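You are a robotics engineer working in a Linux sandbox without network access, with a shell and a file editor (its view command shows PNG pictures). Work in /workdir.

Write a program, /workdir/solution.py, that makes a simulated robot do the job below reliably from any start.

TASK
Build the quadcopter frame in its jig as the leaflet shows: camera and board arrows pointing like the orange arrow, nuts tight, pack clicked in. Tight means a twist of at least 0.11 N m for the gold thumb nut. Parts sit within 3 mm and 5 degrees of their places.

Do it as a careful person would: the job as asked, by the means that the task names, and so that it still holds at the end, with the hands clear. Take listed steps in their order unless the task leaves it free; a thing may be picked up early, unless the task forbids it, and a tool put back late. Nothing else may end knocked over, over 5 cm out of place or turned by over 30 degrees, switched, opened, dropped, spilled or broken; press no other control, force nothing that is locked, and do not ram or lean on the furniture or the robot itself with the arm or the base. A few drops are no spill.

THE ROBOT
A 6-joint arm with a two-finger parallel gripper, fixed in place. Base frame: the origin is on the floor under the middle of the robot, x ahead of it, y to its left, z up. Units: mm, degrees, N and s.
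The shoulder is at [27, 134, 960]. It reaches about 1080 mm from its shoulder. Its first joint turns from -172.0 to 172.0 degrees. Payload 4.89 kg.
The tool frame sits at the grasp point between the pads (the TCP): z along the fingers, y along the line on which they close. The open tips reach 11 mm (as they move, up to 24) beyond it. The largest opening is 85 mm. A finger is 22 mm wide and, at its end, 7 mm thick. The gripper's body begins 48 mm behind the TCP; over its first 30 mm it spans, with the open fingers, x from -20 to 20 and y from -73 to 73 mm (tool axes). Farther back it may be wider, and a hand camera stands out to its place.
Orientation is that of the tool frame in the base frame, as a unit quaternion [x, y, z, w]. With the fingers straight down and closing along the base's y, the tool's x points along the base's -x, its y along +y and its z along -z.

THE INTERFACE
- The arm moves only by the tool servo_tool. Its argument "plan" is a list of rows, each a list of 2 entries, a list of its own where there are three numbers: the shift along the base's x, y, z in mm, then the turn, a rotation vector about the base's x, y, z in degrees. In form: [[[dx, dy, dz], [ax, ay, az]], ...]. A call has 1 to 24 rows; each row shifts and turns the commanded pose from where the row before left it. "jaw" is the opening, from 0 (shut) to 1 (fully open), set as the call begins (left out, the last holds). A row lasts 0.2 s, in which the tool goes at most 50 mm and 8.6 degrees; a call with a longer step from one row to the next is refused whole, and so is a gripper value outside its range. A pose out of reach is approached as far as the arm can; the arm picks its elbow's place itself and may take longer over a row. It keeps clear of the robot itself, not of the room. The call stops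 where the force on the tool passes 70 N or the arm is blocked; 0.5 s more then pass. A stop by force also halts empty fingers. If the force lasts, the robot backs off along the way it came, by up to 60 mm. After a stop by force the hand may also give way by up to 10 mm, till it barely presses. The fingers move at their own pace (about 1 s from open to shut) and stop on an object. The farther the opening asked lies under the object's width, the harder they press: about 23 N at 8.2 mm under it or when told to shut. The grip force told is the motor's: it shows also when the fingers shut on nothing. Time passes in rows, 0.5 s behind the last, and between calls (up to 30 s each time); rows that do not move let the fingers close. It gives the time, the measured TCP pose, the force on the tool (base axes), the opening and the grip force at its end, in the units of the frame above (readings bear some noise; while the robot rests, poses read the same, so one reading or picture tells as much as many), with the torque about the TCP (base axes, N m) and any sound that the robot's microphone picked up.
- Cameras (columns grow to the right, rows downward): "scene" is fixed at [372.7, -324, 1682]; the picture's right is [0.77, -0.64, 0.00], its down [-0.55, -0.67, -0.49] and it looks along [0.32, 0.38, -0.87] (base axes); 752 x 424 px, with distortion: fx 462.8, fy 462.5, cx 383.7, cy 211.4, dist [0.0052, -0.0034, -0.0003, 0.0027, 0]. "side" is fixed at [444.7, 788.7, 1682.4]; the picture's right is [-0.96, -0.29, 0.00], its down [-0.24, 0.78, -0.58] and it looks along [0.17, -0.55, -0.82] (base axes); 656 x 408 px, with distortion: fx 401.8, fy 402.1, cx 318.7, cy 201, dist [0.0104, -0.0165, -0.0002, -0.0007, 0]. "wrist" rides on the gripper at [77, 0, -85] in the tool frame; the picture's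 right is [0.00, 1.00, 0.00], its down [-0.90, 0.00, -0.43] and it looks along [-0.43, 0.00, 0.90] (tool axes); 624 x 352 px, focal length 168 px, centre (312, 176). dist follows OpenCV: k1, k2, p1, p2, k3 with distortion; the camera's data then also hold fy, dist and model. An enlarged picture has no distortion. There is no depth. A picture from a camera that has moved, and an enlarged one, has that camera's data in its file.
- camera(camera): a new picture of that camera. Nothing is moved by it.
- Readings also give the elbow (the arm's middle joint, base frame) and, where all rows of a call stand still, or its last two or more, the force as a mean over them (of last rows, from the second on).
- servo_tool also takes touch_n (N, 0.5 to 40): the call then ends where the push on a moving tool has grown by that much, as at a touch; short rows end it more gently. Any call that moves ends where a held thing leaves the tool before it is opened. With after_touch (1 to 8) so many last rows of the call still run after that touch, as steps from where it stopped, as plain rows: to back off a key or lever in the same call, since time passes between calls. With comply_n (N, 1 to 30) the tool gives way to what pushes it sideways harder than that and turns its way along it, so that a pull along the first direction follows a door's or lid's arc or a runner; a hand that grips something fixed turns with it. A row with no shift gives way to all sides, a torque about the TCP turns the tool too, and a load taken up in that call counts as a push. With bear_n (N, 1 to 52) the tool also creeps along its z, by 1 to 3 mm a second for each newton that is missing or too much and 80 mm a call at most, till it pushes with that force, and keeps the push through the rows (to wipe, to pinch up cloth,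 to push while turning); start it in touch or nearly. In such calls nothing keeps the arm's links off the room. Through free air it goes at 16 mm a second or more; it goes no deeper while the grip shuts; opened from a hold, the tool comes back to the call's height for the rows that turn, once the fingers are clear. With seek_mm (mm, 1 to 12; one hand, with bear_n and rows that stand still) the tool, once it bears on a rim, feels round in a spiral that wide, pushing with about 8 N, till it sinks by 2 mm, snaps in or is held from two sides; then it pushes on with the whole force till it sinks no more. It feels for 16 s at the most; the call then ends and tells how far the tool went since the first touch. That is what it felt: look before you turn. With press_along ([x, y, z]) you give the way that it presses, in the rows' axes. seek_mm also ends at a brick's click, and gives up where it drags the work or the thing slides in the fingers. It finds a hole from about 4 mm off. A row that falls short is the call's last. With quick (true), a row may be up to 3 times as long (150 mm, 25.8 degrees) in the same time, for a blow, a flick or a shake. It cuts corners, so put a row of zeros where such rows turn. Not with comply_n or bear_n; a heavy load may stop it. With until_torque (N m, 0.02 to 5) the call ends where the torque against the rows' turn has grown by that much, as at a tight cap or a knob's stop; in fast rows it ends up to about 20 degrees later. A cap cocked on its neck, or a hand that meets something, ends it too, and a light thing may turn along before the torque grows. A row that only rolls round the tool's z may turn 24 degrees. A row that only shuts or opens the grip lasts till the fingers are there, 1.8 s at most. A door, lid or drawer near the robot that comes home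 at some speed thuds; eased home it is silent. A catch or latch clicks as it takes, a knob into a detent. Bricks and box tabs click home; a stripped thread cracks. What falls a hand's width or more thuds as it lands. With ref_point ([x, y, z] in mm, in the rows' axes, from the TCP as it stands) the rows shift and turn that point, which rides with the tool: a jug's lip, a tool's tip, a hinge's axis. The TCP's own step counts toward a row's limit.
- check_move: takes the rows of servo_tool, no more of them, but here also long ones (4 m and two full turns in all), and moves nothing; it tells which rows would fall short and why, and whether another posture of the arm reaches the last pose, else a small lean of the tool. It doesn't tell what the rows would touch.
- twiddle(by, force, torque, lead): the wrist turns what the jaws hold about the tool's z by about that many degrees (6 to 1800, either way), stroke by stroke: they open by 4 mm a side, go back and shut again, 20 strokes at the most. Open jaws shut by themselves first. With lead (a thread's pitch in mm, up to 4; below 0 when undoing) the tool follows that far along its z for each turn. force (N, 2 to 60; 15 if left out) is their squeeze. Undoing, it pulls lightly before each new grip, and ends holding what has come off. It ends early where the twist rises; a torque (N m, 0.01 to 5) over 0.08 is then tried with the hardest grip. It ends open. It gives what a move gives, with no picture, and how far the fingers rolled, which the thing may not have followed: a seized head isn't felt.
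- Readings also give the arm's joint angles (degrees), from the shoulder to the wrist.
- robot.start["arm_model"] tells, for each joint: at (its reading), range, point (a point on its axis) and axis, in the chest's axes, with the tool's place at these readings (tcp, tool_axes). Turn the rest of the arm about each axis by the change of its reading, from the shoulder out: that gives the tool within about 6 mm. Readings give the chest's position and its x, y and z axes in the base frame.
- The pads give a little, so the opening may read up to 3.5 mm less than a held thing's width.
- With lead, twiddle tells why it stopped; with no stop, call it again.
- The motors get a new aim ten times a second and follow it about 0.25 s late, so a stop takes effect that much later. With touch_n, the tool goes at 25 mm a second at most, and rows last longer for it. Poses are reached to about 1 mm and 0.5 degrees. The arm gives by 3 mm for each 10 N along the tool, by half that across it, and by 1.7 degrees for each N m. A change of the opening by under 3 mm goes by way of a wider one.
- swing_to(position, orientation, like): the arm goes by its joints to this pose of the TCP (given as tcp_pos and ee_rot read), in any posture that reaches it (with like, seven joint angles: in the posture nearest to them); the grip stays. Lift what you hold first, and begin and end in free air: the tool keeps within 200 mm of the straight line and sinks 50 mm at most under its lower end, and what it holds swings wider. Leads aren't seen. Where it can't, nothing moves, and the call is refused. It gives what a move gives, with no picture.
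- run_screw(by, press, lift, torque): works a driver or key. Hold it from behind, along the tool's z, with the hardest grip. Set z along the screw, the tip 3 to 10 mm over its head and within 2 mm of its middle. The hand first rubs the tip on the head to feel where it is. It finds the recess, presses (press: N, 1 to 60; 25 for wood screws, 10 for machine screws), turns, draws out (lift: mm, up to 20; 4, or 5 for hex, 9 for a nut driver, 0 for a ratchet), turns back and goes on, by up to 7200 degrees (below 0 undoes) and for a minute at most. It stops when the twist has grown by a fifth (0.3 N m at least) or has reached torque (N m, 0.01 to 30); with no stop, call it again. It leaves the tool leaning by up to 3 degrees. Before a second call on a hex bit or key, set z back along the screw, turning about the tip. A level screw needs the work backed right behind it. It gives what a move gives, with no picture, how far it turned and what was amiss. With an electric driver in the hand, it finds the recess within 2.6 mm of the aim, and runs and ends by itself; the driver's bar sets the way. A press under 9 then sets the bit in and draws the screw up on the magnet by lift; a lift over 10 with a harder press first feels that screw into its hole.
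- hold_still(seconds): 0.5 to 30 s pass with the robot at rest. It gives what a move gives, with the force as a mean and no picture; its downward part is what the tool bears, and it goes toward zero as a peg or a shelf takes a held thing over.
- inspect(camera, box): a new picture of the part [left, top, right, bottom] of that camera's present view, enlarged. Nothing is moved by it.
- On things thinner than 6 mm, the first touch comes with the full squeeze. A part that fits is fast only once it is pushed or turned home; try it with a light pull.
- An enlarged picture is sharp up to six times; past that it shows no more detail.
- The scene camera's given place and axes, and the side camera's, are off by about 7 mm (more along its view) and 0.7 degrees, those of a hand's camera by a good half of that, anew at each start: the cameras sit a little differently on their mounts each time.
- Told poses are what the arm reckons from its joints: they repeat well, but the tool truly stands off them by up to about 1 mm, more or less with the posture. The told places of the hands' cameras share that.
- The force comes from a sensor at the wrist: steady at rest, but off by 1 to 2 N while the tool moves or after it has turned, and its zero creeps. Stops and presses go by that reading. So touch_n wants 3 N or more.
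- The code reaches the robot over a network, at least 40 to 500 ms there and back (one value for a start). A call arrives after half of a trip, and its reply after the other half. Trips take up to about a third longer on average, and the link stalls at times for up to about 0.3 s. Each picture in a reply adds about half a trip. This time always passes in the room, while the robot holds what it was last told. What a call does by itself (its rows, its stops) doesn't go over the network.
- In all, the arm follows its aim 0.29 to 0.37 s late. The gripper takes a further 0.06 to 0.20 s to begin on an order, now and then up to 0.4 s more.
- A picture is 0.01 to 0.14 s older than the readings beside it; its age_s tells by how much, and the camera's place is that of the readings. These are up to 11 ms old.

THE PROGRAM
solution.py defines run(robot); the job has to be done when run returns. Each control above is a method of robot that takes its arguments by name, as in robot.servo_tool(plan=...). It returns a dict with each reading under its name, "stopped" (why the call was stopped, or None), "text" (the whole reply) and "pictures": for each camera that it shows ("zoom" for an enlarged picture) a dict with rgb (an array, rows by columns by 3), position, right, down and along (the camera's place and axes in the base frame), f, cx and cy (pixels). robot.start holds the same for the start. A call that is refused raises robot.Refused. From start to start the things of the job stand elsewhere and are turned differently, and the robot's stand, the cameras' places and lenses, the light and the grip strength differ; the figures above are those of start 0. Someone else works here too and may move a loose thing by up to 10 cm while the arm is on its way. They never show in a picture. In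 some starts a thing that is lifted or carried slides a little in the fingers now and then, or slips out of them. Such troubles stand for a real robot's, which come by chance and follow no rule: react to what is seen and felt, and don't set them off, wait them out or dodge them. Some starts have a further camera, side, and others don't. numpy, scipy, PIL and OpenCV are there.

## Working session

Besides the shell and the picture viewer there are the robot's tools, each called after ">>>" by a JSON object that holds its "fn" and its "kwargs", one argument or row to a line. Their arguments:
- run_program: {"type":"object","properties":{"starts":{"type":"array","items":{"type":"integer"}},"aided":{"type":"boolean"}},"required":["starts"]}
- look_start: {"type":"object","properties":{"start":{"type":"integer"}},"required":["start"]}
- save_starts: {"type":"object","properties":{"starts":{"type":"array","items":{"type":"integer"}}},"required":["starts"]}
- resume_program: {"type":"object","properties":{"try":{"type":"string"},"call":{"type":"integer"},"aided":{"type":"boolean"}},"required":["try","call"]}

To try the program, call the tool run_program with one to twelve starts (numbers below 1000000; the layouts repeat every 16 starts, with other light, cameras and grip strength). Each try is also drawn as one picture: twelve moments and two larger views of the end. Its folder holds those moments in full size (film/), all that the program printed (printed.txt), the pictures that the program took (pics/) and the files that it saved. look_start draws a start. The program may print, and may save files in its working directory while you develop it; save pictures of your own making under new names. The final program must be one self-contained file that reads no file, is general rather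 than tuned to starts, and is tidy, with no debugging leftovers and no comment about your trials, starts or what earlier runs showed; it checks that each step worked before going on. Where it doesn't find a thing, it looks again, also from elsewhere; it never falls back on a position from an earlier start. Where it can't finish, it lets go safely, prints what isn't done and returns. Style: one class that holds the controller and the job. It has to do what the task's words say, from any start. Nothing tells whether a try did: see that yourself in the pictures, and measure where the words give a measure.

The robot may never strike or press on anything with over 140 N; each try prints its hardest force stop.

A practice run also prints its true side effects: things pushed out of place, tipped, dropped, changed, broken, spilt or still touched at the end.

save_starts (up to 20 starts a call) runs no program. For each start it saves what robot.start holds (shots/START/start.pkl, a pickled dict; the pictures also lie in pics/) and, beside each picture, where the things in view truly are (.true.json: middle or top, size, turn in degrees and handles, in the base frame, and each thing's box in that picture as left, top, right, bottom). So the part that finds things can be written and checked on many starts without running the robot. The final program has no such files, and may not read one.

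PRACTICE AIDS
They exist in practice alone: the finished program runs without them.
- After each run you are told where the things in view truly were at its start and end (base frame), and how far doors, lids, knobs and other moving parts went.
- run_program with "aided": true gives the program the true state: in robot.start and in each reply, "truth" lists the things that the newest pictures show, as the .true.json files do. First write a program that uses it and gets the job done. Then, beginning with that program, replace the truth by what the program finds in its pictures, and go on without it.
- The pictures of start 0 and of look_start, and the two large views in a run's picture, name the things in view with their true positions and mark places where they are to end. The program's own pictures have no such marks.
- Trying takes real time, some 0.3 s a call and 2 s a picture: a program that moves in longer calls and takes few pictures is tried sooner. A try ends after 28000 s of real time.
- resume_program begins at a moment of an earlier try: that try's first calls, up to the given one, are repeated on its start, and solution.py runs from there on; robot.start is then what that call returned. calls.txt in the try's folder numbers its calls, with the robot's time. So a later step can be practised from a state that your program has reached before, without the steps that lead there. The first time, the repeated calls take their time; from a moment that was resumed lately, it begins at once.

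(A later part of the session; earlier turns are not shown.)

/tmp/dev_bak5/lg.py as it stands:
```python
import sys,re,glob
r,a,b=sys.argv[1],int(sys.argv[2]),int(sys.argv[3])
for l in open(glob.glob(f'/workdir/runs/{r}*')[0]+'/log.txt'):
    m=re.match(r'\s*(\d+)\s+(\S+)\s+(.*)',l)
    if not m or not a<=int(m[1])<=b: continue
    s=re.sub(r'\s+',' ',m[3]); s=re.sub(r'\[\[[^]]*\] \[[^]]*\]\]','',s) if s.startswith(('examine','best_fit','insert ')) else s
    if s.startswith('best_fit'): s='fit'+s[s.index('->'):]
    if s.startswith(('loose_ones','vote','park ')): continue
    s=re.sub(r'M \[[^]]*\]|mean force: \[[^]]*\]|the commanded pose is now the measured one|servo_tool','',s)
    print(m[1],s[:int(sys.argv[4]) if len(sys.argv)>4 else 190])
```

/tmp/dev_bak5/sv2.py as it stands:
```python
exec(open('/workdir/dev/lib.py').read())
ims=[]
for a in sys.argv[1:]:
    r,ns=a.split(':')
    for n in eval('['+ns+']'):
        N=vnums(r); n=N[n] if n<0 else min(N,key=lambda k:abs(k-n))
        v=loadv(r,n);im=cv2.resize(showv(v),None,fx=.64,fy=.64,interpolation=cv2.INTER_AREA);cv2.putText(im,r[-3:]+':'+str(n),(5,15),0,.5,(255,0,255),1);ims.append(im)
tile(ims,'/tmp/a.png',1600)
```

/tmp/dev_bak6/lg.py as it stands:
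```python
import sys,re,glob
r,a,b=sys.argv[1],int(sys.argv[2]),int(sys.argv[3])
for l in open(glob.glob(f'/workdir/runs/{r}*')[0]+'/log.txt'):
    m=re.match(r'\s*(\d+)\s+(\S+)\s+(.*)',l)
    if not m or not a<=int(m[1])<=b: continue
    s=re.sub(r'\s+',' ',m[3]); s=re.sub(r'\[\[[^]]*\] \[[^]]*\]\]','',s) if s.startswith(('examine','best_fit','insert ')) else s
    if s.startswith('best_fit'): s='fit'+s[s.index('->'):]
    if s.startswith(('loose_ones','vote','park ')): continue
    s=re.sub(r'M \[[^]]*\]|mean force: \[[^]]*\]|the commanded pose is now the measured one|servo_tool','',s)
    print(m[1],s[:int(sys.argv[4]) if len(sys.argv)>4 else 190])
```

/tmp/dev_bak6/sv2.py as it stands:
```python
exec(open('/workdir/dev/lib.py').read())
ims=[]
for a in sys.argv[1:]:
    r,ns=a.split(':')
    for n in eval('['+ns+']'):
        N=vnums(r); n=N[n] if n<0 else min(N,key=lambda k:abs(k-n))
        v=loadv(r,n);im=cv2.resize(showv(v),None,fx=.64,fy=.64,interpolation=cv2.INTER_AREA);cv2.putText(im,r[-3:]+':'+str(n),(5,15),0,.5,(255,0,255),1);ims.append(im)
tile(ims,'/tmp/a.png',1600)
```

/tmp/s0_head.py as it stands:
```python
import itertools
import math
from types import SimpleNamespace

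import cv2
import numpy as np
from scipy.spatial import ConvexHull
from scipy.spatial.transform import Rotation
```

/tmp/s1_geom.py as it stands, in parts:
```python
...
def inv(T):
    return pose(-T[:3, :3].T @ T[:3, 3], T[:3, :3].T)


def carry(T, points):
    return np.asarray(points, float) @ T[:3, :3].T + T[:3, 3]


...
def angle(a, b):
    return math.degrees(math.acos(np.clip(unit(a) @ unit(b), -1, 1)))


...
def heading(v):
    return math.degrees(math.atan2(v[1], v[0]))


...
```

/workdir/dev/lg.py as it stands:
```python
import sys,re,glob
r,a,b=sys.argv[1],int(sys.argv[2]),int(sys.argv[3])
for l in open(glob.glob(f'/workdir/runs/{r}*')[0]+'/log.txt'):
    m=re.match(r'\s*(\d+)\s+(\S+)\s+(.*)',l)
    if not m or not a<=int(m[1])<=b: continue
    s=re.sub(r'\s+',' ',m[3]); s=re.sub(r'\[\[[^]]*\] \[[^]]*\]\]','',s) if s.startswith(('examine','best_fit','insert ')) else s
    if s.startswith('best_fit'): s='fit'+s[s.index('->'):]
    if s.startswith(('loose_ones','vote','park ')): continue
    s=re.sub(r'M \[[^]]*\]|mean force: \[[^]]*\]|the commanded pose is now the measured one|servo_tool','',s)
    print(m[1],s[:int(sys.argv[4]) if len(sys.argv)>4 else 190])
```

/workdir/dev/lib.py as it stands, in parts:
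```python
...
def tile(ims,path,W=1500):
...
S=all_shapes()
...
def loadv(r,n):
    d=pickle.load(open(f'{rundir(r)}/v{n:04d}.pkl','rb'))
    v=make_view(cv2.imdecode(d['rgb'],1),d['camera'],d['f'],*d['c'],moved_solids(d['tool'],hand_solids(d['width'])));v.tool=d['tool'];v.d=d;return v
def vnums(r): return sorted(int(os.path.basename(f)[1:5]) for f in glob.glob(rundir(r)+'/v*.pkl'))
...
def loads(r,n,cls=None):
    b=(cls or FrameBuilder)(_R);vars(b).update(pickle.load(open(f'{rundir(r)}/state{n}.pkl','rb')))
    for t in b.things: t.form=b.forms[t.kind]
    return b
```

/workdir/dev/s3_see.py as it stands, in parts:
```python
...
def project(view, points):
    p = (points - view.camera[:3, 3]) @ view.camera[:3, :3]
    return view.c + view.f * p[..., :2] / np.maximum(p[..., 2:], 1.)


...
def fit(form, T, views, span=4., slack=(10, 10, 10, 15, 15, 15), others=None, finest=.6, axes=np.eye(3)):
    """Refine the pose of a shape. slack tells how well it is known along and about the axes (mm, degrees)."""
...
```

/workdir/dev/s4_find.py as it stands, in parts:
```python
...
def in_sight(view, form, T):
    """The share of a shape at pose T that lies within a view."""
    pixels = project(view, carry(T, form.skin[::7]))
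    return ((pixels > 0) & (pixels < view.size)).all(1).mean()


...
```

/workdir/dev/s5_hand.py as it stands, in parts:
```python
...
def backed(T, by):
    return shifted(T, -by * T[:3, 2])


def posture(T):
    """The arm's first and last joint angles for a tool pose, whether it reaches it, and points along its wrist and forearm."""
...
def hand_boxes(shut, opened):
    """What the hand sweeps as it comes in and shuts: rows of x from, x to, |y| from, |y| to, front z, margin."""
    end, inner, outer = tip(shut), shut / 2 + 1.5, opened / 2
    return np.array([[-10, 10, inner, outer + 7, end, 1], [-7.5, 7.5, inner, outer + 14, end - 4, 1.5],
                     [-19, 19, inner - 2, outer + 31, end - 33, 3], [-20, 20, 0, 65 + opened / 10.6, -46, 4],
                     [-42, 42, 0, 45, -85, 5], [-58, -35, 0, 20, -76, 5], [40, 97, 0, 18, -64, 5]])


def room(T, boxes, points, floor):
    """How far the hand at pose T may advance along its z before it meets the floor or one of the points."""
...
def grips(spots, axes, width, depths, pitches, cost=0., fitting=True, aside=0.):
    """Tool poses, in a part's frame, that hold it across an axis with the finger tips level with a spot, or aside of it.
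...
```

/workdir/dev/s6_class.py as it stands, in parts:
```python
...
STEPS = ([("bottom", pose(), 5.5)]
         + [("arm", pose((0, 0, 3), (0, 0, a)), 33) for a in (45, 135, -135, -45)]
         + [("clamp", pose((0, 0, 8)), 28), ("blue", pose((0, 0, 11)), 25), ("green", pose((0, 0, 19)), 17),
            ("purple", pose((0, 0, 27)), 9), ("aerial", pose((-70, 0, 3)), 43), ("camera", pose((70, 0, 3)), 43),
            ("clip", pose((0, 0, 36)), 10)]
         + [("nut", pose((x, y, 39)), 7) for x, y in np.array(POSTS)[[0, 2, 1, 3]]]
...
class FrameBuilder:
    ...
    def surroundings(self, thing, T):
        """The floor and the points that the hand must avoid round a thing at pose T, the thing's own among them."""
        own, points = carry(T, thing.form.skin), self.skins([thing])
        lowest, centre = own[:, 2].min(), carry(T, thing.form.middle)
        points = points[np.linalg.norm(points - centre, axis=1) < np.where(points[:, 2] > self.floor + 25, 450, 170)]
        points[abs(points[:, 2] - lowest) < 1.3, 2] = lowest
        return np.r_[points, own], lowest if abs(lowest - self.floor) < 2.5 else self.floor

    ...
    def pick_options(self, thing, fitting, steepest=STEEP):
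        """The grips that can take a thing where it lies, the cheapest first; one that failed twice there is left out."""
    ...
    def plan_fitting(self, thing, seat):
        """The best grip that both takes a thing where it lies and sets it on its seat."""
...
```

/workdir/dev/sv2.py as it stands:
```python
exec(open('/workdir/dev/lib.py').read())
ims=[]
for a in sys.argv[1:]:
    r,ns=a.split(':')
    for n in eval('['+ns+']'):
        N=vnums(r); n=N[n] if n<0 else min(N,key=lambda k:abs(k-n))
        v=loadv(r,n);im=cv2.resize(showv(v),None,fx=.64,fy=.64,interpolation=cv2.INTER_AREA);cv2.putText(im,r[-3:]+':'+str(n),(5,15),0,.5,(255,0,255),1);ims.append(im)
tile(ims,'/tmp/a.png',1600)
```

```bash
cd /workdir/dev; cat s5_hand.py; cat > /tmp/t17.py <<'EOF'
exec(open('/workdir/dev/lib.py').read())
b=loads('029_start292',287)
for t in b.things: print(t.kind,carry(inv(b.jig)@t.T,t.form.middle).round(),'yaw %.0f tilt %.0f'%(heading((inv(b.jig)@t.T)[:3,0]),angle(t.T[:3,2],Z)),t.loose,t.sure)
seat=b.frame@STEPS[2][1]
t=[t for t in b.things if t.kind=='arm' and t.loose][0]
around=b.surroundings(t,seat)
for g in b.grips['arm']:
    if g.fitting:
        tool=seat@g.T
        print(g.T[:3,3].round(),g.pitch,posture(tool).within,posture(backed(tool,25)).within,round(room(tool,hand_boxes(g.width,g.width+6),*around),1),g.least)
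EOF
python /tmp/t17.py
```

```text
# ---------------------------------------------------------------- the arm and its hand

DOWN = np.diag([-1., 1., -1.])
OPEN = 85.2
MOUNT = pose((77, 0, -85), turn((0, -25.44, 0)) @ turn((0, 0, 90)))
SHOULDER = np.array([60., 0., 960.])
FARTHEST = 1090
GIRTH = 66
STEEP, STEEPEST = 47, 60


def tip(width):
    """How far the finger tips reach past the TCP at an opening."""
    return 24.5 - 13 * ((width - 10) / 75) ** 2


def lean_of(T):
    return angle(T[:3, 2], -Z)


def backed(T, by):
    return shifted(T, -by * T[:3, 2])


def posture(T):
    """The arm's first and last joint angles for a tool pose, whether it reaches it, and points along its wrist and forearm."""
    axis = T[:3, 2]
    wrist = T[:3, 3] - 242 * axis
    out = wrist - SHOULDER
    first = heading(out) - math.degrees(math.asin(133 / max(math.hypot(*out[:2]), 134)))
    side = turn(first * Z) @ Y
    link = unit(np.cross(axis, side))
    last = math.degrees(math.atan2(-np.cross(link, T[:3, 0]) @ axis, -link @ T[:3, 0]))
    knee = wrist - 100 * link
    forearm = SHOULDER - knee + 133 * side
    stretch = np.linalg.norm(forearm)
    return SimpleNamespace(first=first, last=last, stretch=stretch,
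                           within=250 < stretch < 806 and abs(last) < 167 and abs(axis @ side) < .87,
                           joints=np.array([wrist + 70 * axis, wrist, wrist - 50 * axis, wrist - 50 * link, knee, knee - 65 * side]
                                           + [knee - 130 * side + k * forearm / stretch for k in (0, 60, 120)]))


def between(A, B, step, turn_step=8.):
    """Tool poses from A to B, A left out. The hand spins the way round that its last joint allows."""
    leans, spins = [], []
    for T in (A, B):
        lean, arm = swing(-Z, T[:3, 2]), posture(T)
        leans.append(turn_of(lean))
        spins.append(arm.first - arm.last + wrap(heading(-lean.T @ T[:3, 0]) - arm.first + arm.last))
    sweep_angle = abs(spins[1] - spins[0]) + np.linalg.norm(leans[1] - leans[0])
    n = max(1, math.ceil(max(apart(A, B)[0] / step, sweep_angle / turn_step) - 1e-6))
    ways = zip(*(np.linspace(*ends, n + 1)[1:] for ends in ((A[:3, 3], B[:3, 3]), leans, spins)))
    return [pose(place, turn(lean) @ turn(spin * Z) @ DOWN) for place, lean, spin in ways]


def hand_boxes(shut, opened):
    """What the hand sweeps as it comes in and shuts: rows of x from, x to, |y| from, |y| to, front z, margin."""
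    end, inner, outer = tip(shut), shut / 2 + 1.5, opened / 2
    return np.array([[-10, 10, inner, outer + 7, end, 1], [-7.5, 7.5, inner, outer + 14, end - 4, 1.5],
                     [-19, 19, inner - 2, outer + 31, end - 33, 3], [-20, 20, 0, 65 + opened / 10.6, -46, 4],
                     [-42, 42, 0, 45, -85, 5], [-58, -35, 0, 20, -76, 5], [40, 97, 0, 18, -64, 5]])


def room(T, boxes, points, floor):
    """How far the hand at pose T may advance along its z before it meets the floor or one of the points."""
    if T[2, 2] > -.3:
        return -99.
    lowest = np.minimum(boxes[:, 0] * T[2, 0], boxes[:, 1] * T[2, 0]) - boxes[:, 3] * abs(T[2, 1]) + boxes[:, 4] * T[2, 2]
    free = (T[2, 3] + lowest.min() - floor) / -T[2, 2]
    x, y, z = ((points - T[:3, 3]) @ T[:3, :3]).T
    near = (abs(x) < 105) & (abs(y) < 80) & (z > -250)
    x, y, z = x[near], abs(y[near]), z[near]
    for x0, x1, y0, y1, front, margin in boxes:
        under = (x > x0 - margin) & (x < x1 + margin) & (y >= y0) & (y < y1 + margin)
        free = min(free, z[under].min(initial=999) - front)
    joints = posture(T).joints
    high = points[points[:, 2] > joints[:, 2].min() - GIRTH]
    if joints[:, 2].min() < floor + GIRTH or np.linalg.norm(high[:, None] - joints, axis=2).min(initial=999) < GIRTH:
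        return -99.
    return free


def hand_solids(width):
    """The parts of the hand that stand in the wrist camera's view, in the tool frame."""
    end, half = tip(width), width / 2
    spans = [((-21, 21), (-75, 75), (-120, -46))]
    for s in (-1, 1):
        spans += [((-11, 11), (s * half, s * (half + 7)), (end - 38, end + .5)),
                  ((-8, 8), (s * (half + 7), s * (half + 14)), (end - 38, end - 4)),
                  ((-20, 20), (s * (half - 2), s * (half + 33)), (-50, end - 35))]
    return np.array([hull(lattice(*span)) for span in spans])


def grips(spots, axes, width, depths, pitches, cost=0., fitting=True, aside=0.):
    """Tool poses, in a part's frame, that hold it across an axis with the finger tips level with a spot, or aside of it.

    depths are the least and the wished reach of the tips past that spot; only a fitting grip builds the part in.
    """
    found = []
    for spot, axis, side, pitch in itertools.product(spots, axes, (1, -1), sorted({wrap(s * p) for p in pitches for s in (1, -1)})):
        y = side * axis
        z = turn(pitch * y) @ (-X if axis[2] else -Z)
        T = pose(spot, np.c_[np.cross(y, z), y, z]) @ pose((aside, 0, -tip(width)))
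        found.append(SimpleNamespace(T=T, width=width, pitch=abs(pitch), least=depths[0], depth=depths[1],
                                     fitting=fitting and abs(pitch) <= 30, cost=cost + abs(spot[0] - spots[0][0]) / 25))
    return found


def all_grips():
    slight, any_pitch, fine = (0, 12, 24, 40, 55), range(0, 181, 15), np.arange(0, 181, 7.5)
    level = [turn(a * Z) @ X for a in range(0, 180, 15)]

    def edgewise(z, axes, width):
        """Grips with the corners of the fingers, for flat things that lie far out, hemmed in or upside down."""
        pitches = [p for lean in (0, 18, 26, 34, 42, 46, 52) for p in (lean, 180 - lean)]
        return ([g for aside in (-10, 10) for g in grips([(0, 0, z)], axes, width, (0, 3), pitches, 3, False, aside)]
                + grips([(0, 0, z)], axes, width, (0, 3), (168, 180), 1, False))

    def pinches(spots, z, thickness):
        """Grips across the thickness of flat things, for when they stand on edge."""
        return [g for x, y in spots for g in grips([(x, y, z)], [Z], thickness, (0, 4), any_pitch, 3, False)]

    plate = (grips([(x, 0, 1.5) for x in (0, -10, 10, -20, 20)], [Y], 56, (.3, 5), slight, .5) + edgewise(1.5, [Y], 56)
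             + pinches(lattice((0, -45, 45), (-22, 22)), 1.5, 3))
    flat_board = (grips([(0, 0, 4)], [X, Y], 40, (1, 3.5), slight) + edgewise(4, [X, Y], 40)
                  + grips([(0, 0, 4)], level[3::6], 53, (.5, 3.5), (0, 12, 168, 180), 2.5, False) + pinches(STUDS, 4, 7.6)
                  + [g for x, y in STUDS for z, pitch in ((6.6, 0), (1.2, 180)) for aside in (-6, 0, 6)
                     for g in grips([(x, y, z)], level[::2], 7.6, (0, 1.6), [pitch], 4, False, aside)])
    mount = (grips([(0, 0, 21)], [Y], 52.2, (-2, 8), any_pitch)
             + grips([(0, 0, z) for z in (8, 17, 27)], [Y], 52.2, (-2, 8), fine, .8, False)
             + grips([(0, y, z) for y in (-23, 23) for z in (17, 25)], [X], 10.2, (0, 8), fine, 2, False)
             + grips([(0, y, 16.7) for y in (-21, 21)], [Z], 32.5, (0, 6), any_pitch, 2, False))
    nut = grips([(0, 0, 5.5)], level, 16, (-1.5, 4.3), any_pitch)
    for grip in nut:
        grip.fitting = grip.pitch == 0
    for aside in (-7, 0, 7):
        nut += grips([(0, 0, 5.5)], [Y], 16, (-1.5, 4.3), fine, .6, False, aside)
        nut += grips([(0, 0, 5.5)], [Z], 11, (-3, 4.3), any_pitch, 3, False, aside)
        nut += grips([(0, 0, 5.5)], level * bool(aside), 16, (-1.5, 4.3), (0, 15, 30, 150, 165, 180), .8, False, aside)
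    return {"bottom": plate + [g for s in (-15.25, 15.25) for spot, axis in (((s, 0, 20), Y), ((0, s, 20), X))
                               for g in grips([spot], [axis], 33.5, (0, 9), any_pitch, 1.2)],
            "clip": plate + grips([(0, 0, 10)], [X], 78.8, (0, 6), slight, 1)
            + [g for x in (-28, 28) for g in grips([(x, 0, 8)], [Y], 40.6, (0, 4), slight, 1.6)],
            "blue": flat_board, "green": flat_board, "purple": flat_board, "camera": mount, "nut": nut,
            "aerial": mount + grips([(-.866 * k, 0, 10.5 + k / 2) for k in (20, 35)], [Y], 4.1, (0, 4), any_pitch, 3, False),
            "clamp": grips([(0, 0, 1.5)], [Y], 54, (.3, 4), slight) + grips([(0, 0, 1.5)], [X], 64, (.3, 4), slight, .3)
            + edgewise(1.5, [Y], 54) + edgewise(1.5, [X], 64) + pinches(ring(20, n=8), 1.5, 3),
            "arm": grips([(x, 0, 2.5) for x in (44, 37, 52, 60)], [Y], 15.6, (.3, 2.5), slight)
            + grips([(110, 0, 15)], level, 28.6, (-1, 6), fine, 1, False)
            + grips([(55, 0, 2.5)], [Z], 5, (0, 5), any_pitch, 2, False),
            "pack": grips([(0, 0, 18)], [Y], 34, (0, 9), any_pitch) + grips([(0, 0, 15)], [X], 72, (-4, 6), any_pitch, 1, False)
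            + grips([(x, 0, 15) for x in (0, -20, 20)], [Z], 30, (-4, 6), any_pitch, 1, False)
            + [g for x in (-20, 20) for g in grips([(x, 0, 17)], [Y], 34, (0, 9), any_pitch, 1.2, False)]}

jig [-0.  0.  4.] yaw -0 tilt 0 False True
leaflet [-62. 266. 124.] yaw -1 tilt 0 False True
board tray [290.   2.   7.] yaw -0 tilt 0 False True
arm tray [-338.   -0.    2.] yaw 8 tilt 0 False True
plate tray [ -57. -184.    3.] yaw -2 tilt 0 False True
clamp [202.  70.  14.] yaw 180 tilt 0 True True
pack [492. -42.   9.] yaw 120 tilt 8 True True
purple [378. -10.  13.] yaw 0 tilt 0 True True
aerial [ 504. -195.    2.] yaw 171 tilt 33 True True
camera [ 328. -185.   10.] yaw -115 tilt 0 True True
blue [295.  70.  13.] yaw 90 tilt 0 True True
green [378.  70.  13.] yaw 180 tilt 1 True True
clip [-384. -182.    0.] yaw -0 tilt 0 True True
bottom [-0.  0. 32.] yaw -0 tilt 0 False True
nut [ 232. -157.   -0.] yaw -90 tilt 1 True True
nut [ 216. -194.    0.] yaw 90 tilt 1 True True
nut [-160.  -26.   -2.] yaw 90 tilt 0 True True
arm [-504.   62.   13.] yaw -99 tilt 1 True True
arm [48. 48. 32.] yaw 45 tilt 0 False True
nut [441.  24.   2.] yaw 95 tilt 88 True True
arm [ 240. -182.   23.] yaw 58 tilt 45 True True
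arm [-345.  -10.   19.] yaw -88 tilt 0 True True
[34.  0. 25.] 24 True True -1.4 0.3
[39.  0. 26.] 12 True True 0.6 0.3
[44.  0. 27.] 0 True True -6.5 0.3
[49.  0. 26.] 12 True True -10.1 0.3
[54.  0. 25.] 24 False False -11.9 0.3
[54.  0. 25.] 24 False False -11.9 0.3
[49.  0. 26.] 12 True True -10.1 0.3
[44.  0. 27.] 0 True True -6.5 0.3
[39.  0. 26.] 12 True True 0.6 0.3
[34.  0. 25.] 24 True True -1.4 0.3
[27.  0. 25.] 24 True True -8.6 0.3
[32.  0. 26.] 12 True True 0.6 0.3
[37.  0. 27.] 0 True True 2.5 0.3
[42.  0. 26.] 12 True True -11.6 0.3
[47.  0. 25.] 24 False False -14.7 0.3
[47.  0. 25.] 24 False False -14.7 0.3
[42.  0. 26.] 12 True True -11.6 0.3
[37.  0. 27.] 0 True True 2.5 0.3
[32.  0. 26.] 12 True True 0.6 0.3
[27.  0. 25.] 24 True True -8.6 0.3
[42.  0. 25.] 24 True True -1.8 0.3
[47.  0. 26.] 12 True True -3.3 0.3
[52.  0. 27.] 0 True True -6.5 0.3
[57.  0. 26.] 12 True True -8.5 0.3
[62.  0. 25.] 24 False False -8.6 0.3
[62.  0. 25.] 24 False False -8.6 0.3
[57.  0. 26.] 12 True True -8.5 0.3
[52.  0. 27.] 0 True True -6.5 0.3
[47.  0. 26.] 12 True True -3.3 0.3
[42.  0. 25.] 24 True True -1.8 0.3
[50.  0. 25.] 24 True True -1.8 0.3
[55.  0. 26.] 12 True True -5.0 0.3
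[60.  0. 27.] 0 True True -6.5 0.3
[65.  0. 26.] 12 True True -6.8 0.3
[70.  0. 25.] 24 False False -5.4 0.3
[70.  0. 25.] 24 False False -5.4 0.3
[65.  0. 26.] 12 True True -6.8 0.3
[60.  0. 27.] 0 True True -6.5 0.3
[55.  0. 26.] 12 True True -5.0 0.3
[50.  0. 25.] 24 True True -1.8 0.3
```

```bash
cd /workdir/dev; cat > /tmp/t17.py <<'EOF'
exec(open('/workdir/dev/lib.py').read())
b=loads('029_start292',287)
v=loadv('029_start292',322)
seat=b.frame@STEPS[2][1]
for t,(k,T) in zip(b.things,v.d['things']):
    assert t.kind==k; t.T=T
for t in [t for t in b.things if t.kind=='arm' and t.loose]:
    print(carry(inv(b.jig)@t.T,t.form.middle).round(),b.plan_fitting(t,seat) is not None,len(b.pick_options(t,True)))
    around=b.surroundings(t,t.T)
    for g in b.grips['arm']:
        if g.fitting and g.pitch==0 and g.T[0,0]<0:
            tool=t.T@g.T
            print('  ',g.T[:3,3].round(),g.pitch,posture(tool).within,round(posture(tool).last),posture(backed(tool,25)).within,[round(room(tool,hand_boxes(g.width,g.width+2*gap),*around),1) for gap in (7,4,2.5)],g.least)
print(len(b.balked))
EOF
python /tmp/t17.py; python sv2.py 029_start292:304,306,318,320
```

```text
Traceback (most recent call last):
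  File "/tmp/t17.py", line 3, in <module>
    v=loadv('029_start292',322)
  File "<string>", line 88, in loadv
FileNotFoundError: [Errno 2] No such file or directory: '/workdir/runs/029_start292/v0322.pkl'
```

View /tmp/a.png

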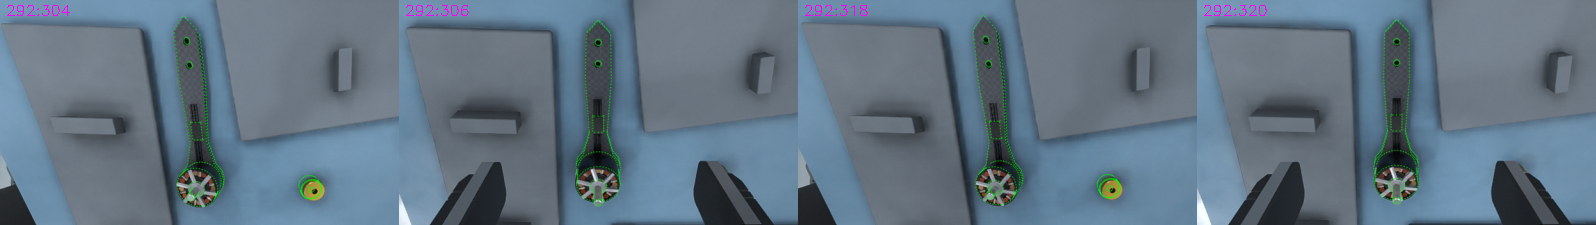

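```bash
cd /workdir/dev; python lg.py 029_start295 455 560 170 | grep -v -E "see_held|fit->" | head -50; python sv2.py 029_start295:458,460,468,470,472,474,538,540,542,-1 029_start301:579,581,590,592,594,596
```

```text
455 FORCED clamp 5 11 [ 0. 0. 77.]
455 insert  28 -> False
456 put_aside -> None
460 examine <clamp [744.6 99. 744.9] yaw 90 tilt 0>  -> False <clamp [744.6 99. 744.9] yaw 90 tilt 0>
468 recognised <clamp [781.4 -5.5 754.2] yaw -81 tilt 160>
472 examine <clamp [781.4 -5.5 754.2] yaw -81 tilt 160>  -> True <clamp [781.3 -5.2 754.8] yaw -81 tilt 21>
472 plan_parking <clamp [781.3 -5.2 754.8] yaw -81 tilt 21> 60 -> None
472 plan_parking <clamp [781.3 -5.2 754.8] yaw -81 tilt 21> -> None
472 plan_parking <nut [795.7 -43.3 748.5] yaw -159 tilt 28> -> <plan w16 at[ 2. 7. 30.] pitch0 d4.3 gap7 c1.4>
476 examine <nut [795.7 -43.3 748.5] yaw -159 tilt 28>  -> True <nut [795.4 -43. 748.4] yaw -90 tilt 28>
476 plan_parking <nut [795.4 -43. 748.4] yaw -90 tilt 28> -> <plan w16 at[ 7. 0. 30.] pitch0.0 d4.3 gap7 c1.2>
483 pick <nut [795.4 -43. 748.4] yaw -90 tilt 28> <plan w16 at[ 7. 0. 30.] pitch0.0 d4.3 gap7 c1.2> -> True
487 set_down [[ 646.39 -412.67 739.84] [ 0.1 -0. -180. ]] -> None
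493 examine <clamp [781.3 -5.2 754.8] yaw -81 tilt 21>  -> True <clamp [781.1 -5. 754.5] yaw -81 tilt 20>
493 plan_parking <clamp [781.1 -5. 754.5] yaw -81 tilt 20> 60 -> None
493 plan_parking <clamp [781.1 -5. 754.5] yaw -81 tilt 20> -> None
497 examine <clamp [781.1 -5. 754.5] yaw -81 tilt 20>  -> True <clamp [781.1 -5. 754.1] yaw -81 tilt 20>
497 plan_parking <clamp [781.1 -5. 754.1] yaw -81 tilt 20> 60 -> None
497 plan_parking <clamp [781.1 -5. 754.1] yaw -81 tilt 20> -> None
501 examine <clamp [781.1 -5. 754.1] yaw -81 tilt 20>  -> True <clamp [781. -5.1 754.5] yaw -81 tilt 20>
501 plan_parking <clamp [781. -5.1 754.5] yaw -81 tilt 20> 60 -> None
501 plan_parking <clamp [781. -5.1 754.5] yaw -81 tilt 20> -> None
505 examine <clamp [781. -5.1 754.5] yaw -81 tilt 20>  -> True <clamp [781.1 -5.1 754.4] yaw -81 tilt 20>
505 plan_parking <clamp [781.1 -5.1 754.4] yaw -81 tilt 20> 60 -> None
505 plan_parking <clamp [781.1 -5.1 754.4] yaw -81 tilt 20> -> None
509 examine <clamp [781.1 -5.1 754.4] yaw -81 tilt 20>  -> True <clamp [781.1 -5.2 754.4] yaw -81 tilt 20>
509 plan_parking <clamp [781.1 -5.2 754.4] yaw -81 tilt 20> 60 -> None
509 plan_parking <clamp [781.1 -5.2 754.4] yaw -81 tilt 20> -> None
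513 examine <clamp [781.1 -5.2 754.4] yaw -81 tilt 20>  -> True <clamp [780.9 -5.1 754.1] yaw -81 tilt 20>
513 plan_parking <clamp [780.9 -5.1 754.1] yaw -81 tilt 20> 60 -> None
513 plan_parking <clamp [780.9 -5.1 754.1] yaw -81 tilt 20> -> None
517 examine <clamp [780.9 -5.1 754.1] yaw -81 tilt 20>  -> True <clamp [780.9 -5.1 754.3] yaw -81 tilt 20>
517 plan_parking <clamp [780.9 -5.1 754.3] yaw -81 tilt 20> 60 -> None
517 plan_parking <clamp [780.9 -5.1 754.3] yaw -81 tilt 20> -> None
521 examine <clamp [780.9 -5.1 754.3] yaw -81 tilt 20>  -> True <clamp [781. -5.2 754.3] yaw -81 tilt 20>
521 plan_parking <clamp [781. -5.2 754.3] yaw -81 tilt 20> 60 -> None
521 plan_parking <clamp [781. -5.2 754.3] yaw -81 tilt 20> -> None
525 examine <clamp [781. -5.2 754.3] yaw -81 tilt 20>  -> True <clamp [781. -5.2 754.5] yaw -81 tilt 20>
525 plan_parking <clamp [781. -5.2 754.5] yaw -81 tilt 20> 60 -> None
525 plan_parking <clamp [781. -5.2 754.5] yaw -81 tilt 20> -> None
529 examine <clamp [781. -5.2 754.5] yaw -81 tilt 20>  -> True <clamp [780.9 -5.1 754.1] yaw -81 tilt 20>
529 plan_parking <clamp [780.9 -5.1 754.1] yaw -81 tilt 20> 60 -> None
529 plan_parking <clamp [780.9 -5.1 754.1] yaw -81 tilt 20> -> None
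533 examine <clamp [780.9 -5.1 754.1] yaw -81 tilt 20>  -> True <clamp [781.2 -5.1 754.1] yaw -81 tilt 20>
533 plan_parking <clamp [781.2 -5.1 754.1] yaw -81 tilt 20> 60 -> None
533 plan_parking <clamp [781.2 -5.1 754.1] yaw -81 tilt 20> -> None
537 examine <clamp [781.2 -5.1 754.1] yaw -81 tilt 20>  -> True <clamp [781.1 -5.3 754.9] yaw -81 tilt 20>
537 plan_parking <clamp [781.1 -5.3 754.9] yaw -81 tilt 20> -> <plan w54 at[10. 0. 22.] pitch0 d0.2 gap2.5 c6.2>
542 *  {} z773.70 F [-0.6 -0.5 1.5]  w 40.00 |  / stopped in row 1: the held thing left the tool; 
543 pick <clamp [781.1 -5.3 754.9] yaw -81 tilt 20> <plan w54 at[10. 0. 22.] pitch0 d0.2 gap2.5 c6.2> -> False
```

View /tmp/a.png

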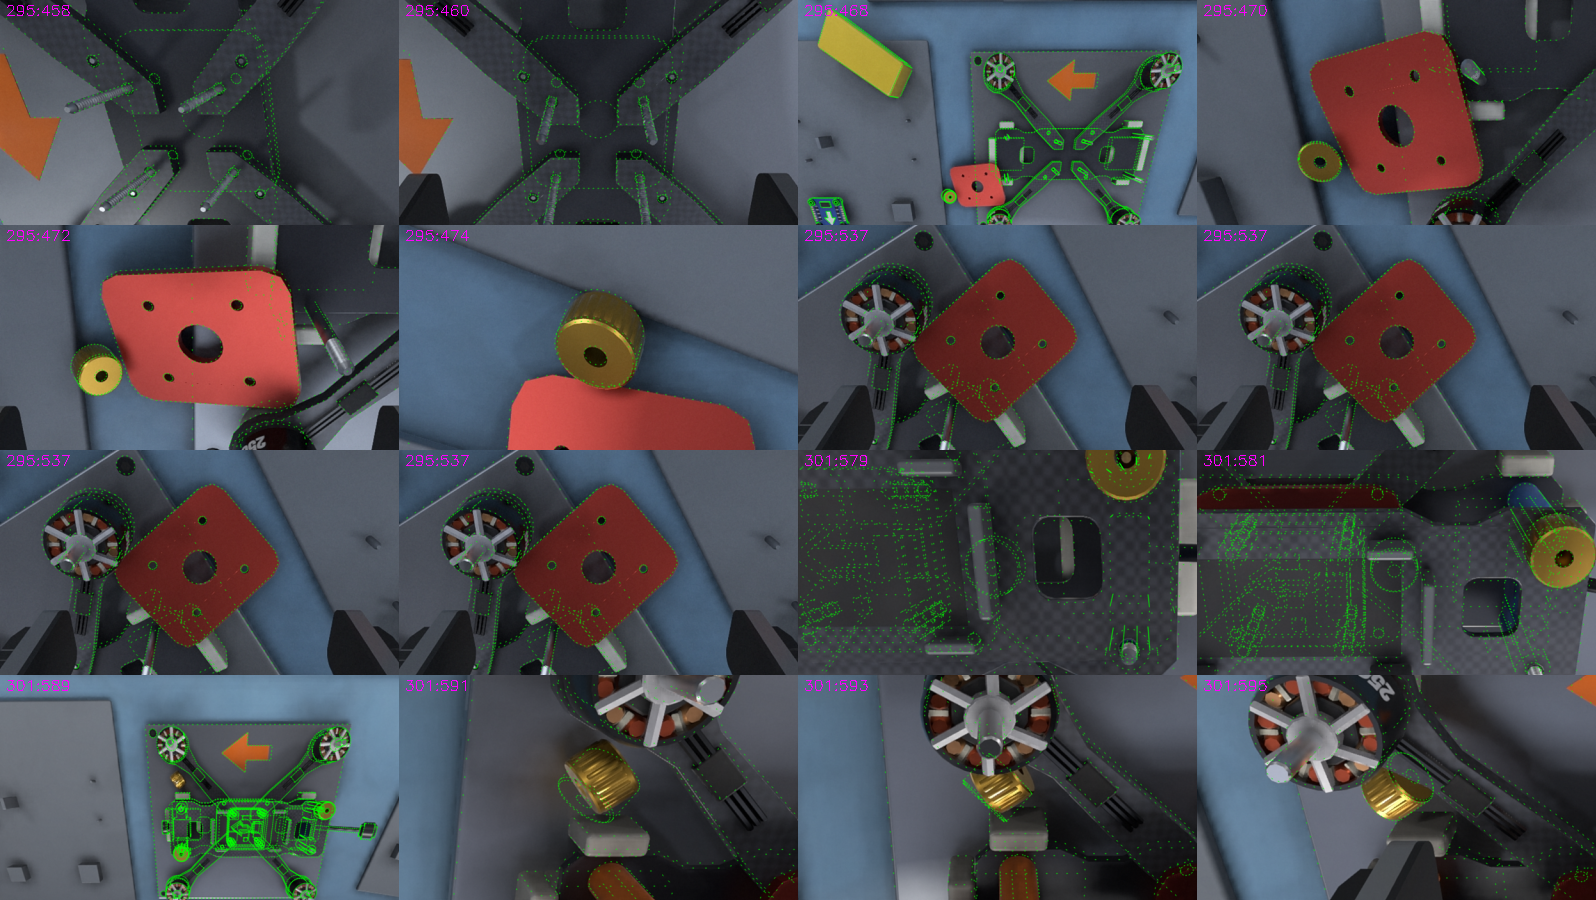

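```bash
cd /workdir/dev; python lg.py 029_start301 576 640 170 | grep -v -E "see_held" | head -30; python lg.py 029_start299 521 640 170 | grep -v -E "see_held" | head -40;  python sv2.py 029_start299:524,526,528,530,532,534,536,538,540,542,544,546
```

```text
576 FORCED nut 12 19 [-29. 5. 81.]
576 insert  7 -> False
577 put_aside -> None
581 fit-> <fit 0.37 m0.37 seen179 >
581 examine <nut [799.9 29.4 748. ] yaw -3 tilt 0>  -> False <nut [799.9 29.4 748. ] yaw -3 tilt 0>
589 recognised <nut [748.7 -75.7 755.6] yaw 43 tilt 67>?
593 fit-> <fit 0.58 m0.58 seen204 >
593 examine <nut [748.7 -75.7 755.6] yaw 43 tilt 67>  -> True <nut [747.1 -74.3 753.4] yaw 126 tilt 90>
597 fit-> <fit 0.50 m0.50 seen170 >
597 examine <nut [747.1 -74.3 753.4] yaw 126 tilt 90>  -> True <nut [747.2 -74.3 753.1] yaw 127 tilt 90>
597 plan_parking <nut [747.2 -74.3 753.1] yaw 127 tilt 90> 60 -> None
597 plan_parking <nut [747.2 -74.3 753.1] yaw 127 tilt 90> -> None
601 fit-> <fit 0.54 m0.54 seen163 >
601 examine <nut [747.2 -74.3 753.1] yaw 127 tilt 90>  -> True <nut [747. -74.2 753.1] yaw 127 tilt 90>
601 plan_parking <nut [747. -74.2 753.1] yaw 127 tilt 90> 60 -> None
601 plan_parking <nut [747. -74.2 753.1] yaw 127 tilt 90> -> None
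605 fit-> <fit 0.46 m0.46 seen163 >
605 examine <nut [747. -74.2 753.1] yaw 127 tilt 90>  -> True <nut [747.5 -74.4 752.4] yaw 127 tilt 91>
605 plan_parking <nut [747.5 -74.4 752.4] yaw 127 tilt 91> 60 -> None
605 plan_parking <nut [747.5 -74.4 752.4] yaw 127 tilt 91> -> None
609 fit-> <fit 0.47 m0.47 seen164 >
609 examine <nut [747.5 -74.4 752.4] yaw 127 tilt 91>  -> True <nut [747.3 -74.3 752.7] yaw 127 tilt 90>
609 plan_parking <nut [747.3 -74.3 752.7] yaw 127 tilt 90> 60 -> None
609 plan_parking <nut [747.3 -74.3 752.7] yaw 127 tilt 90> -> None
613 fit-> <fit 0.51 m0.51 seen164 >
613 examine <nut [747.3 -74.3 752.7] yaw 127 tilt 90>  -> True <nut [747.4 -74.1 752.8] yaw 127 tilt 90>
613 plan_parking <nut [747.4 -74.1 752.8] yaw 127 tilt 90> 60 -> None
613 plan_parking <nut [747.4 -74.1 752.8] yaw 127 tilt 90> -> None
617 fit-> <fit 0.48 m0.48 seen165 >
617 examine <nut [747.4 -74.1 752.8] yaw 127 tilt 90>  -> True <nut [747.4 -74.3 752.3] yaw 127 tilt 90>
521 FORCED purple 6 15 [127. -2. 74.]
521 insert  9 -> False
522 put_aside -> None
526 fit-> <fit 0.06 m0.00 seen974 >
526 examine <purple [ 841.3 -127. 747.3] yaw -90 tilt 0>  -> False <purple [ 841.3 -127. 747.3] yaw -90 tilt 0>
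534 recognised <purple [ 831. -234.6 767.2] yaw 93 tilt 103>?
538 fit-> <fit 0.54 m0.41 seen378 >
538 examine <purple [ 831. -234.6 767.2] yaw 93 tilt 103>  -> True <purple [ 840. -235.2 765.4] yaw -93 tilt 51>
543 fit-> <fit 0.58 m0.58 seen904 >
543 examine <purple [ 840. -235.2 765.4] yaw -93 tilt 51>  -> True <purple [ 841.3 -236.2 764.1] yaw -93 tilt 51>
543 plan_parking <purple [ 841.3 -236.2 764.1] yaw -93 tilt 51> -> <plan w7.6 at[-15. -40. 4.] pitch90 d4.0 gap7 c5.9>
548 pick <purple [ 841.3 -236.2 764.1] yaw -93 tilt 51> <plan w7.6 at[-15. -40. 4.] pitch90 d4.0 gap7 c5.9> -> False
552 fit-> <fit 0.32 m0.32 seen302 >
552 examine <purple [ 841.3 -236.2 761.2] yaw -93 tilt 51>  -> False <purple [ 841.3 -236.2 761.2] yaw -93 tilt 51>
560 recognised <purple [ 843.5 -229.4 766.7] yaw -119 tilt 101>?
564 fit-> <fit 0.28 m0.28 seen502 >
564 examine <purple [ 843.5 -229.4 766.7] yaw -119 tilt 101>  -> False <purple [ 843.5 -229.4 766.7] yaw -119 tilt 101>
564 recognised
576 recognised
606 recognised <purple [ 845.3 -230.5 781. ] yaw -110 tilt 95>?
610 fit-> <fit 0.25 m0.25 seen465 >
610 examine <purple [ 845.3 -230.5 781. ] yaw -110 tilt 95>  -> False <purple [ 845.3 -230.5 781. ] yaw -110 tilt 95>
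610 recognised
640 recognised <purple [ 841.8 -235.9 782.3] yaw 65 tilt 108>?
```

View /tmp/a.png

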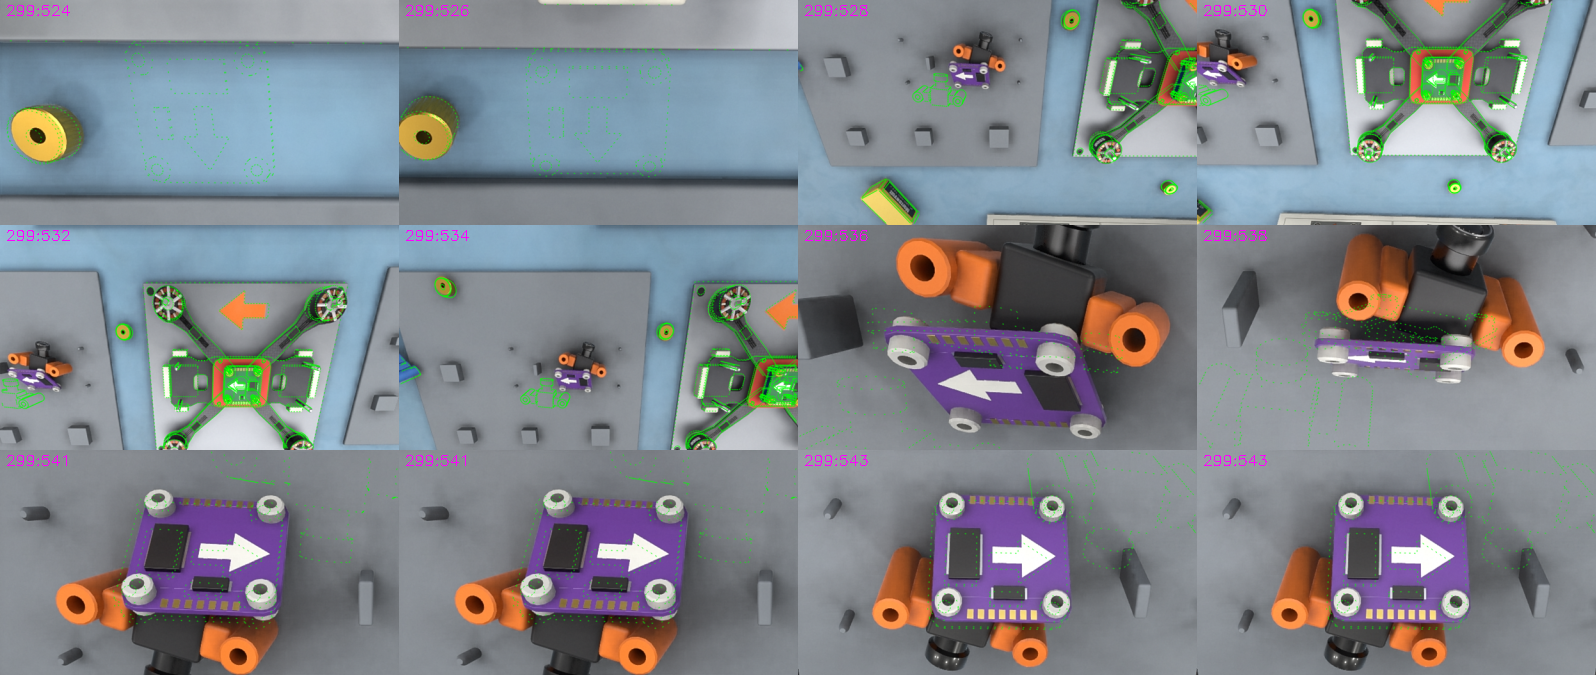

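```bash
cd /workdir/dev; cat > /tmp/t18.py <<'EOF'
exec(open('/workdir/dev/lib.py').read())
ims=[]
def rect(v,T,s,label):
    xs,zs=np.meshgrid(np.arange(-40,40,.2),np.arange(34,-4,-.2))
    q=project(v,carry(T,np.stack([-s*xs,0*xs+s*17,zs],-1)))
    im=cv2.remap(v.rgb,(q-.5).astype(np.float32),None,cv2.INTER_CUBIC)
    for z in (0,4,8,22,26,30): im[int((34-z)*5),::6]=(255,0,255)
    for x in (-30,30): im[::6,int((x+40)*5)]=(255,0,255)
    cv2.putText(im,label,(2,12),0,.4,(255,0,0),1); ims.append(im)
for d in sorted(glob.glob('/workdir/runs/02[1589]*')):
    r=os.path.basename(d); best=None
    N=vnums(r)
    for n in N[-14:]:
        v=loadv(r,n)
        for k,T in v.d['things']:
            if k=='pack' and T[2,2]>.9:
                e=carry(inv(T),v.camera[:3,3]); w=(abs(e[1])-17)/np.linalg.norm(e)
                if in_sight(v,S['pack'],T)>.95 and (best is None or w>best[0]): best=(w,v,T,np.sign(e[1]),n)
    if best and best[0]>.2 and len(ims)<11:
        w,v,T,s,n=best; rect(v,fit(S['pack'],T,[v],2.5,(1,1,.3,.5,.5,2)).T,s,r+':%d %.2f'%(n,w))
v=loadv('029_start291',869);T=[T for k,T in v.d['things'] if k=='pack'][0];T=fit(S['pack'],T,[v,loadv('029_start291',867)],2.5).T
rect(v,T,np.sign(carry(inv(T),v.camera[:3,3])[1]),'side')
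tile(ims,'/tmp/a.png',1600)
EOF
python /tmp/t18.py
```

```text
(no output)
```

View /tmp/a.png

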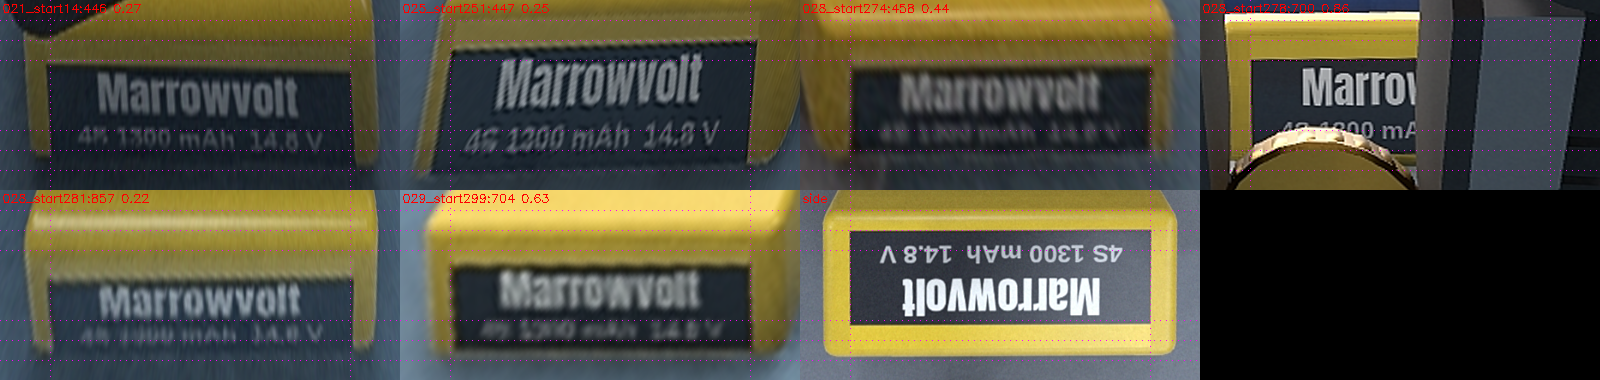

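```bash
cd /workdir/dev; cat s0_head.py s1_geom.py ed.py build.py tail_final.py; sed -n 120,200p tail_dev.py
```

```text
import itertools
import math
from types import SimpleNamespace

import cv2
import numpy as np
from scipy.ndimage import gaussian_filter, map_coordinates
from scipy.spatial import ConvexHull
from scipy.spatial.transform import Rotation

# ---------------------------------------------------------------- geometry

X, Y, Z = np.eye(3)


def unit(v):
    v = np.asarray(v, float)
    return v / (np.linalg.norm(v, axis=-1, keepdims=True) + 1e-12)


def turn(vector):
    """Rotation matrix of a rotation vector in degrees."""
    return cv2.Rodrigues(np.radians(np.asarray(vector, float)))[0]


def turn_of(matrix):
    """Rotation vector, in degrees, of a rotation matrix or a pose."""
    return Rotation.from_matrix(matrix[:3, :3]).as_rotvec(degrees=True)


def pose(place=(0, 0, 0), rot=(0, 0, 0)):
    """4 x 4 pose from a place and a rotation (matrix or vector in degrees)."""
    T = np.eye(4)
    T[:3, :3] = rot if np.ndim(rot) == 2 else turn(rot)
    T[:3, 3] = place
    return T


def inv(T):
    return pose(-T[:3, :3].T @ T[:3, 3], T[:3, :3].T)


def carry(T, points):
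    return np.asarray(points, float) @ T[:3, :3].T + T[:3, 3]


def shifted(T, by):
    return pose(T[:3, 3] + by, T[:3, :3])


def nudged(T, step, about):
    """T shifted by step[:3] and turned by step[3:] about a point, in the outer axes."""
    R = turn(step[3:])
    return pose(about + step[:3] + R @ (T[:3, 3] - about), R @ T[:3, :3])


def angle(a, b):
    return math.degrees(math.acos(np.clip(unit(a) @ unit(b), -1, 1)))


def wrap(degrees):
    return (degrees + 180) % 360 - 180


def heading(v):
    return math.degrees(math.atan2(v[1], v[0]))


def swing(a, b):
    """The least rotation that takes direction a to direction b."""
    axis = np.cross(a, b)
    if np.linalg.norm(axis) < 1e-9:
        axis = np.cross(a, X if abs(unit(a)[0]) < .9 else Y)
    return turn(unit(axis) * angle(a, b))


def apart(A, B):
    """Distance and angle between two poses."""
    return np.linalg.norm(A[:3, 3] - B[:3, 3]), np.linalg.norm(turn_of(A @ inv(B)))

class Ed:
    def __init__(s,f): s.f='/workdir/dev/'+f; s.s=open(s.f).read()
    def rep(s,a,b):
        assert s.s.count(a)==1,(s.s.count(a),a); s.s=s.s.replace(a,b); return s
    def cut(s,a,b,new):
        i=s.s.index(a); j=s.s.index(b,i) if b else len(s.s); s.s=s.s[:i]+new+s.s[j:]; return s
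    def save(s): open(s.f,'w').write(s.s)
import glob,sys,json,re
src="".join(open(f).read()+("\n" if not f.endswith(('s6_class.py','s7_job.py')) else "") for f in sorted(glob.glob('/workdir/dev/s[0-7]_*.py')))
cfg=dict(a.split('=',1) for a in sys.argv[1:])
if 'final' in cfg:
    src=src[:src.index("\n    def note(self")]
    src="".join(l for l in src.splitlines(True) if not re.match(r"\s*self\.(note|checkpoint)\(",l))
    src=src.replace("STEPS[self.done:]:\n            self.fit_part","STEPS:\n            self.fit_part")
    open('/workdir/solution.py','w').write(src+open('/workdir/dev/tail_final.py').read())
else:
    if 'stop' in cfg: cfg['stop']=int(cfg['stop'])
    if 'trace' in cfg: cfg['trace']=cfg['trace'].split(',')
    if 'exp' in cfg: cfg['exp']=open(cfg['exp']).read()
    if 'state' in cfg:
        r,n=cfg['state'].split(':'); cfg['state']=open(glob.glob(f'/workdir/runs/{r}*/state{n}.pkl')[0],'rb').read().hex()
    open('/workdir/solution.py','w').write(src+open('/workdir/dev/tail_dev.py').read().replace('__CFG__',repr(cfg)))
compile(open('/workdir/solution.py').read(),'solution.py','exec')


def run(robot):
    FrameBuilder(robot).work()
        self.level += 1
        try:
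            r = f(self, *a, **k)
        finally:
            self.level -= 1
        self.note(name, *before, "->", r, *([a[0]] if name == "examine" else []), *([self.held.in_hand] if name == "see_held" and self.held else []))
        return r
    setattr(Dev, name, g)


for _n in ("examine", "best_fit", "pick", "plan_parking", "see_held", "insert", "park", "fit_part", "set_down", "put_aside", "tighten", "loose_ones", *CFG.get("trace", ())):
    if hasattr(FrameBuilder, _n):
        traced(_n)


def run(robot):
    b = Dev(robot)
    if robot.start["time_s"] > 1:
        vars(b).update(pickle.loads(bytes.fromhex(CFG["state"])))
        b.level = 0
        for t in b.things:
            t.form = b.forms[t.kind]
    try:
        if CFG.get("exp"):
            exec(CFG["exp"], globals(), {"b": b, "self": b})
        else:
            b.work() if hasattr(b, "work") else b.build()
    except Exception:
        print(traceback.format_exc()[-120:])
        b.note(traceback.format_exc())
    print("done", b.done, "calls", b.n, "time", b.reading["time_s"], "cpu", time.process_time())
```

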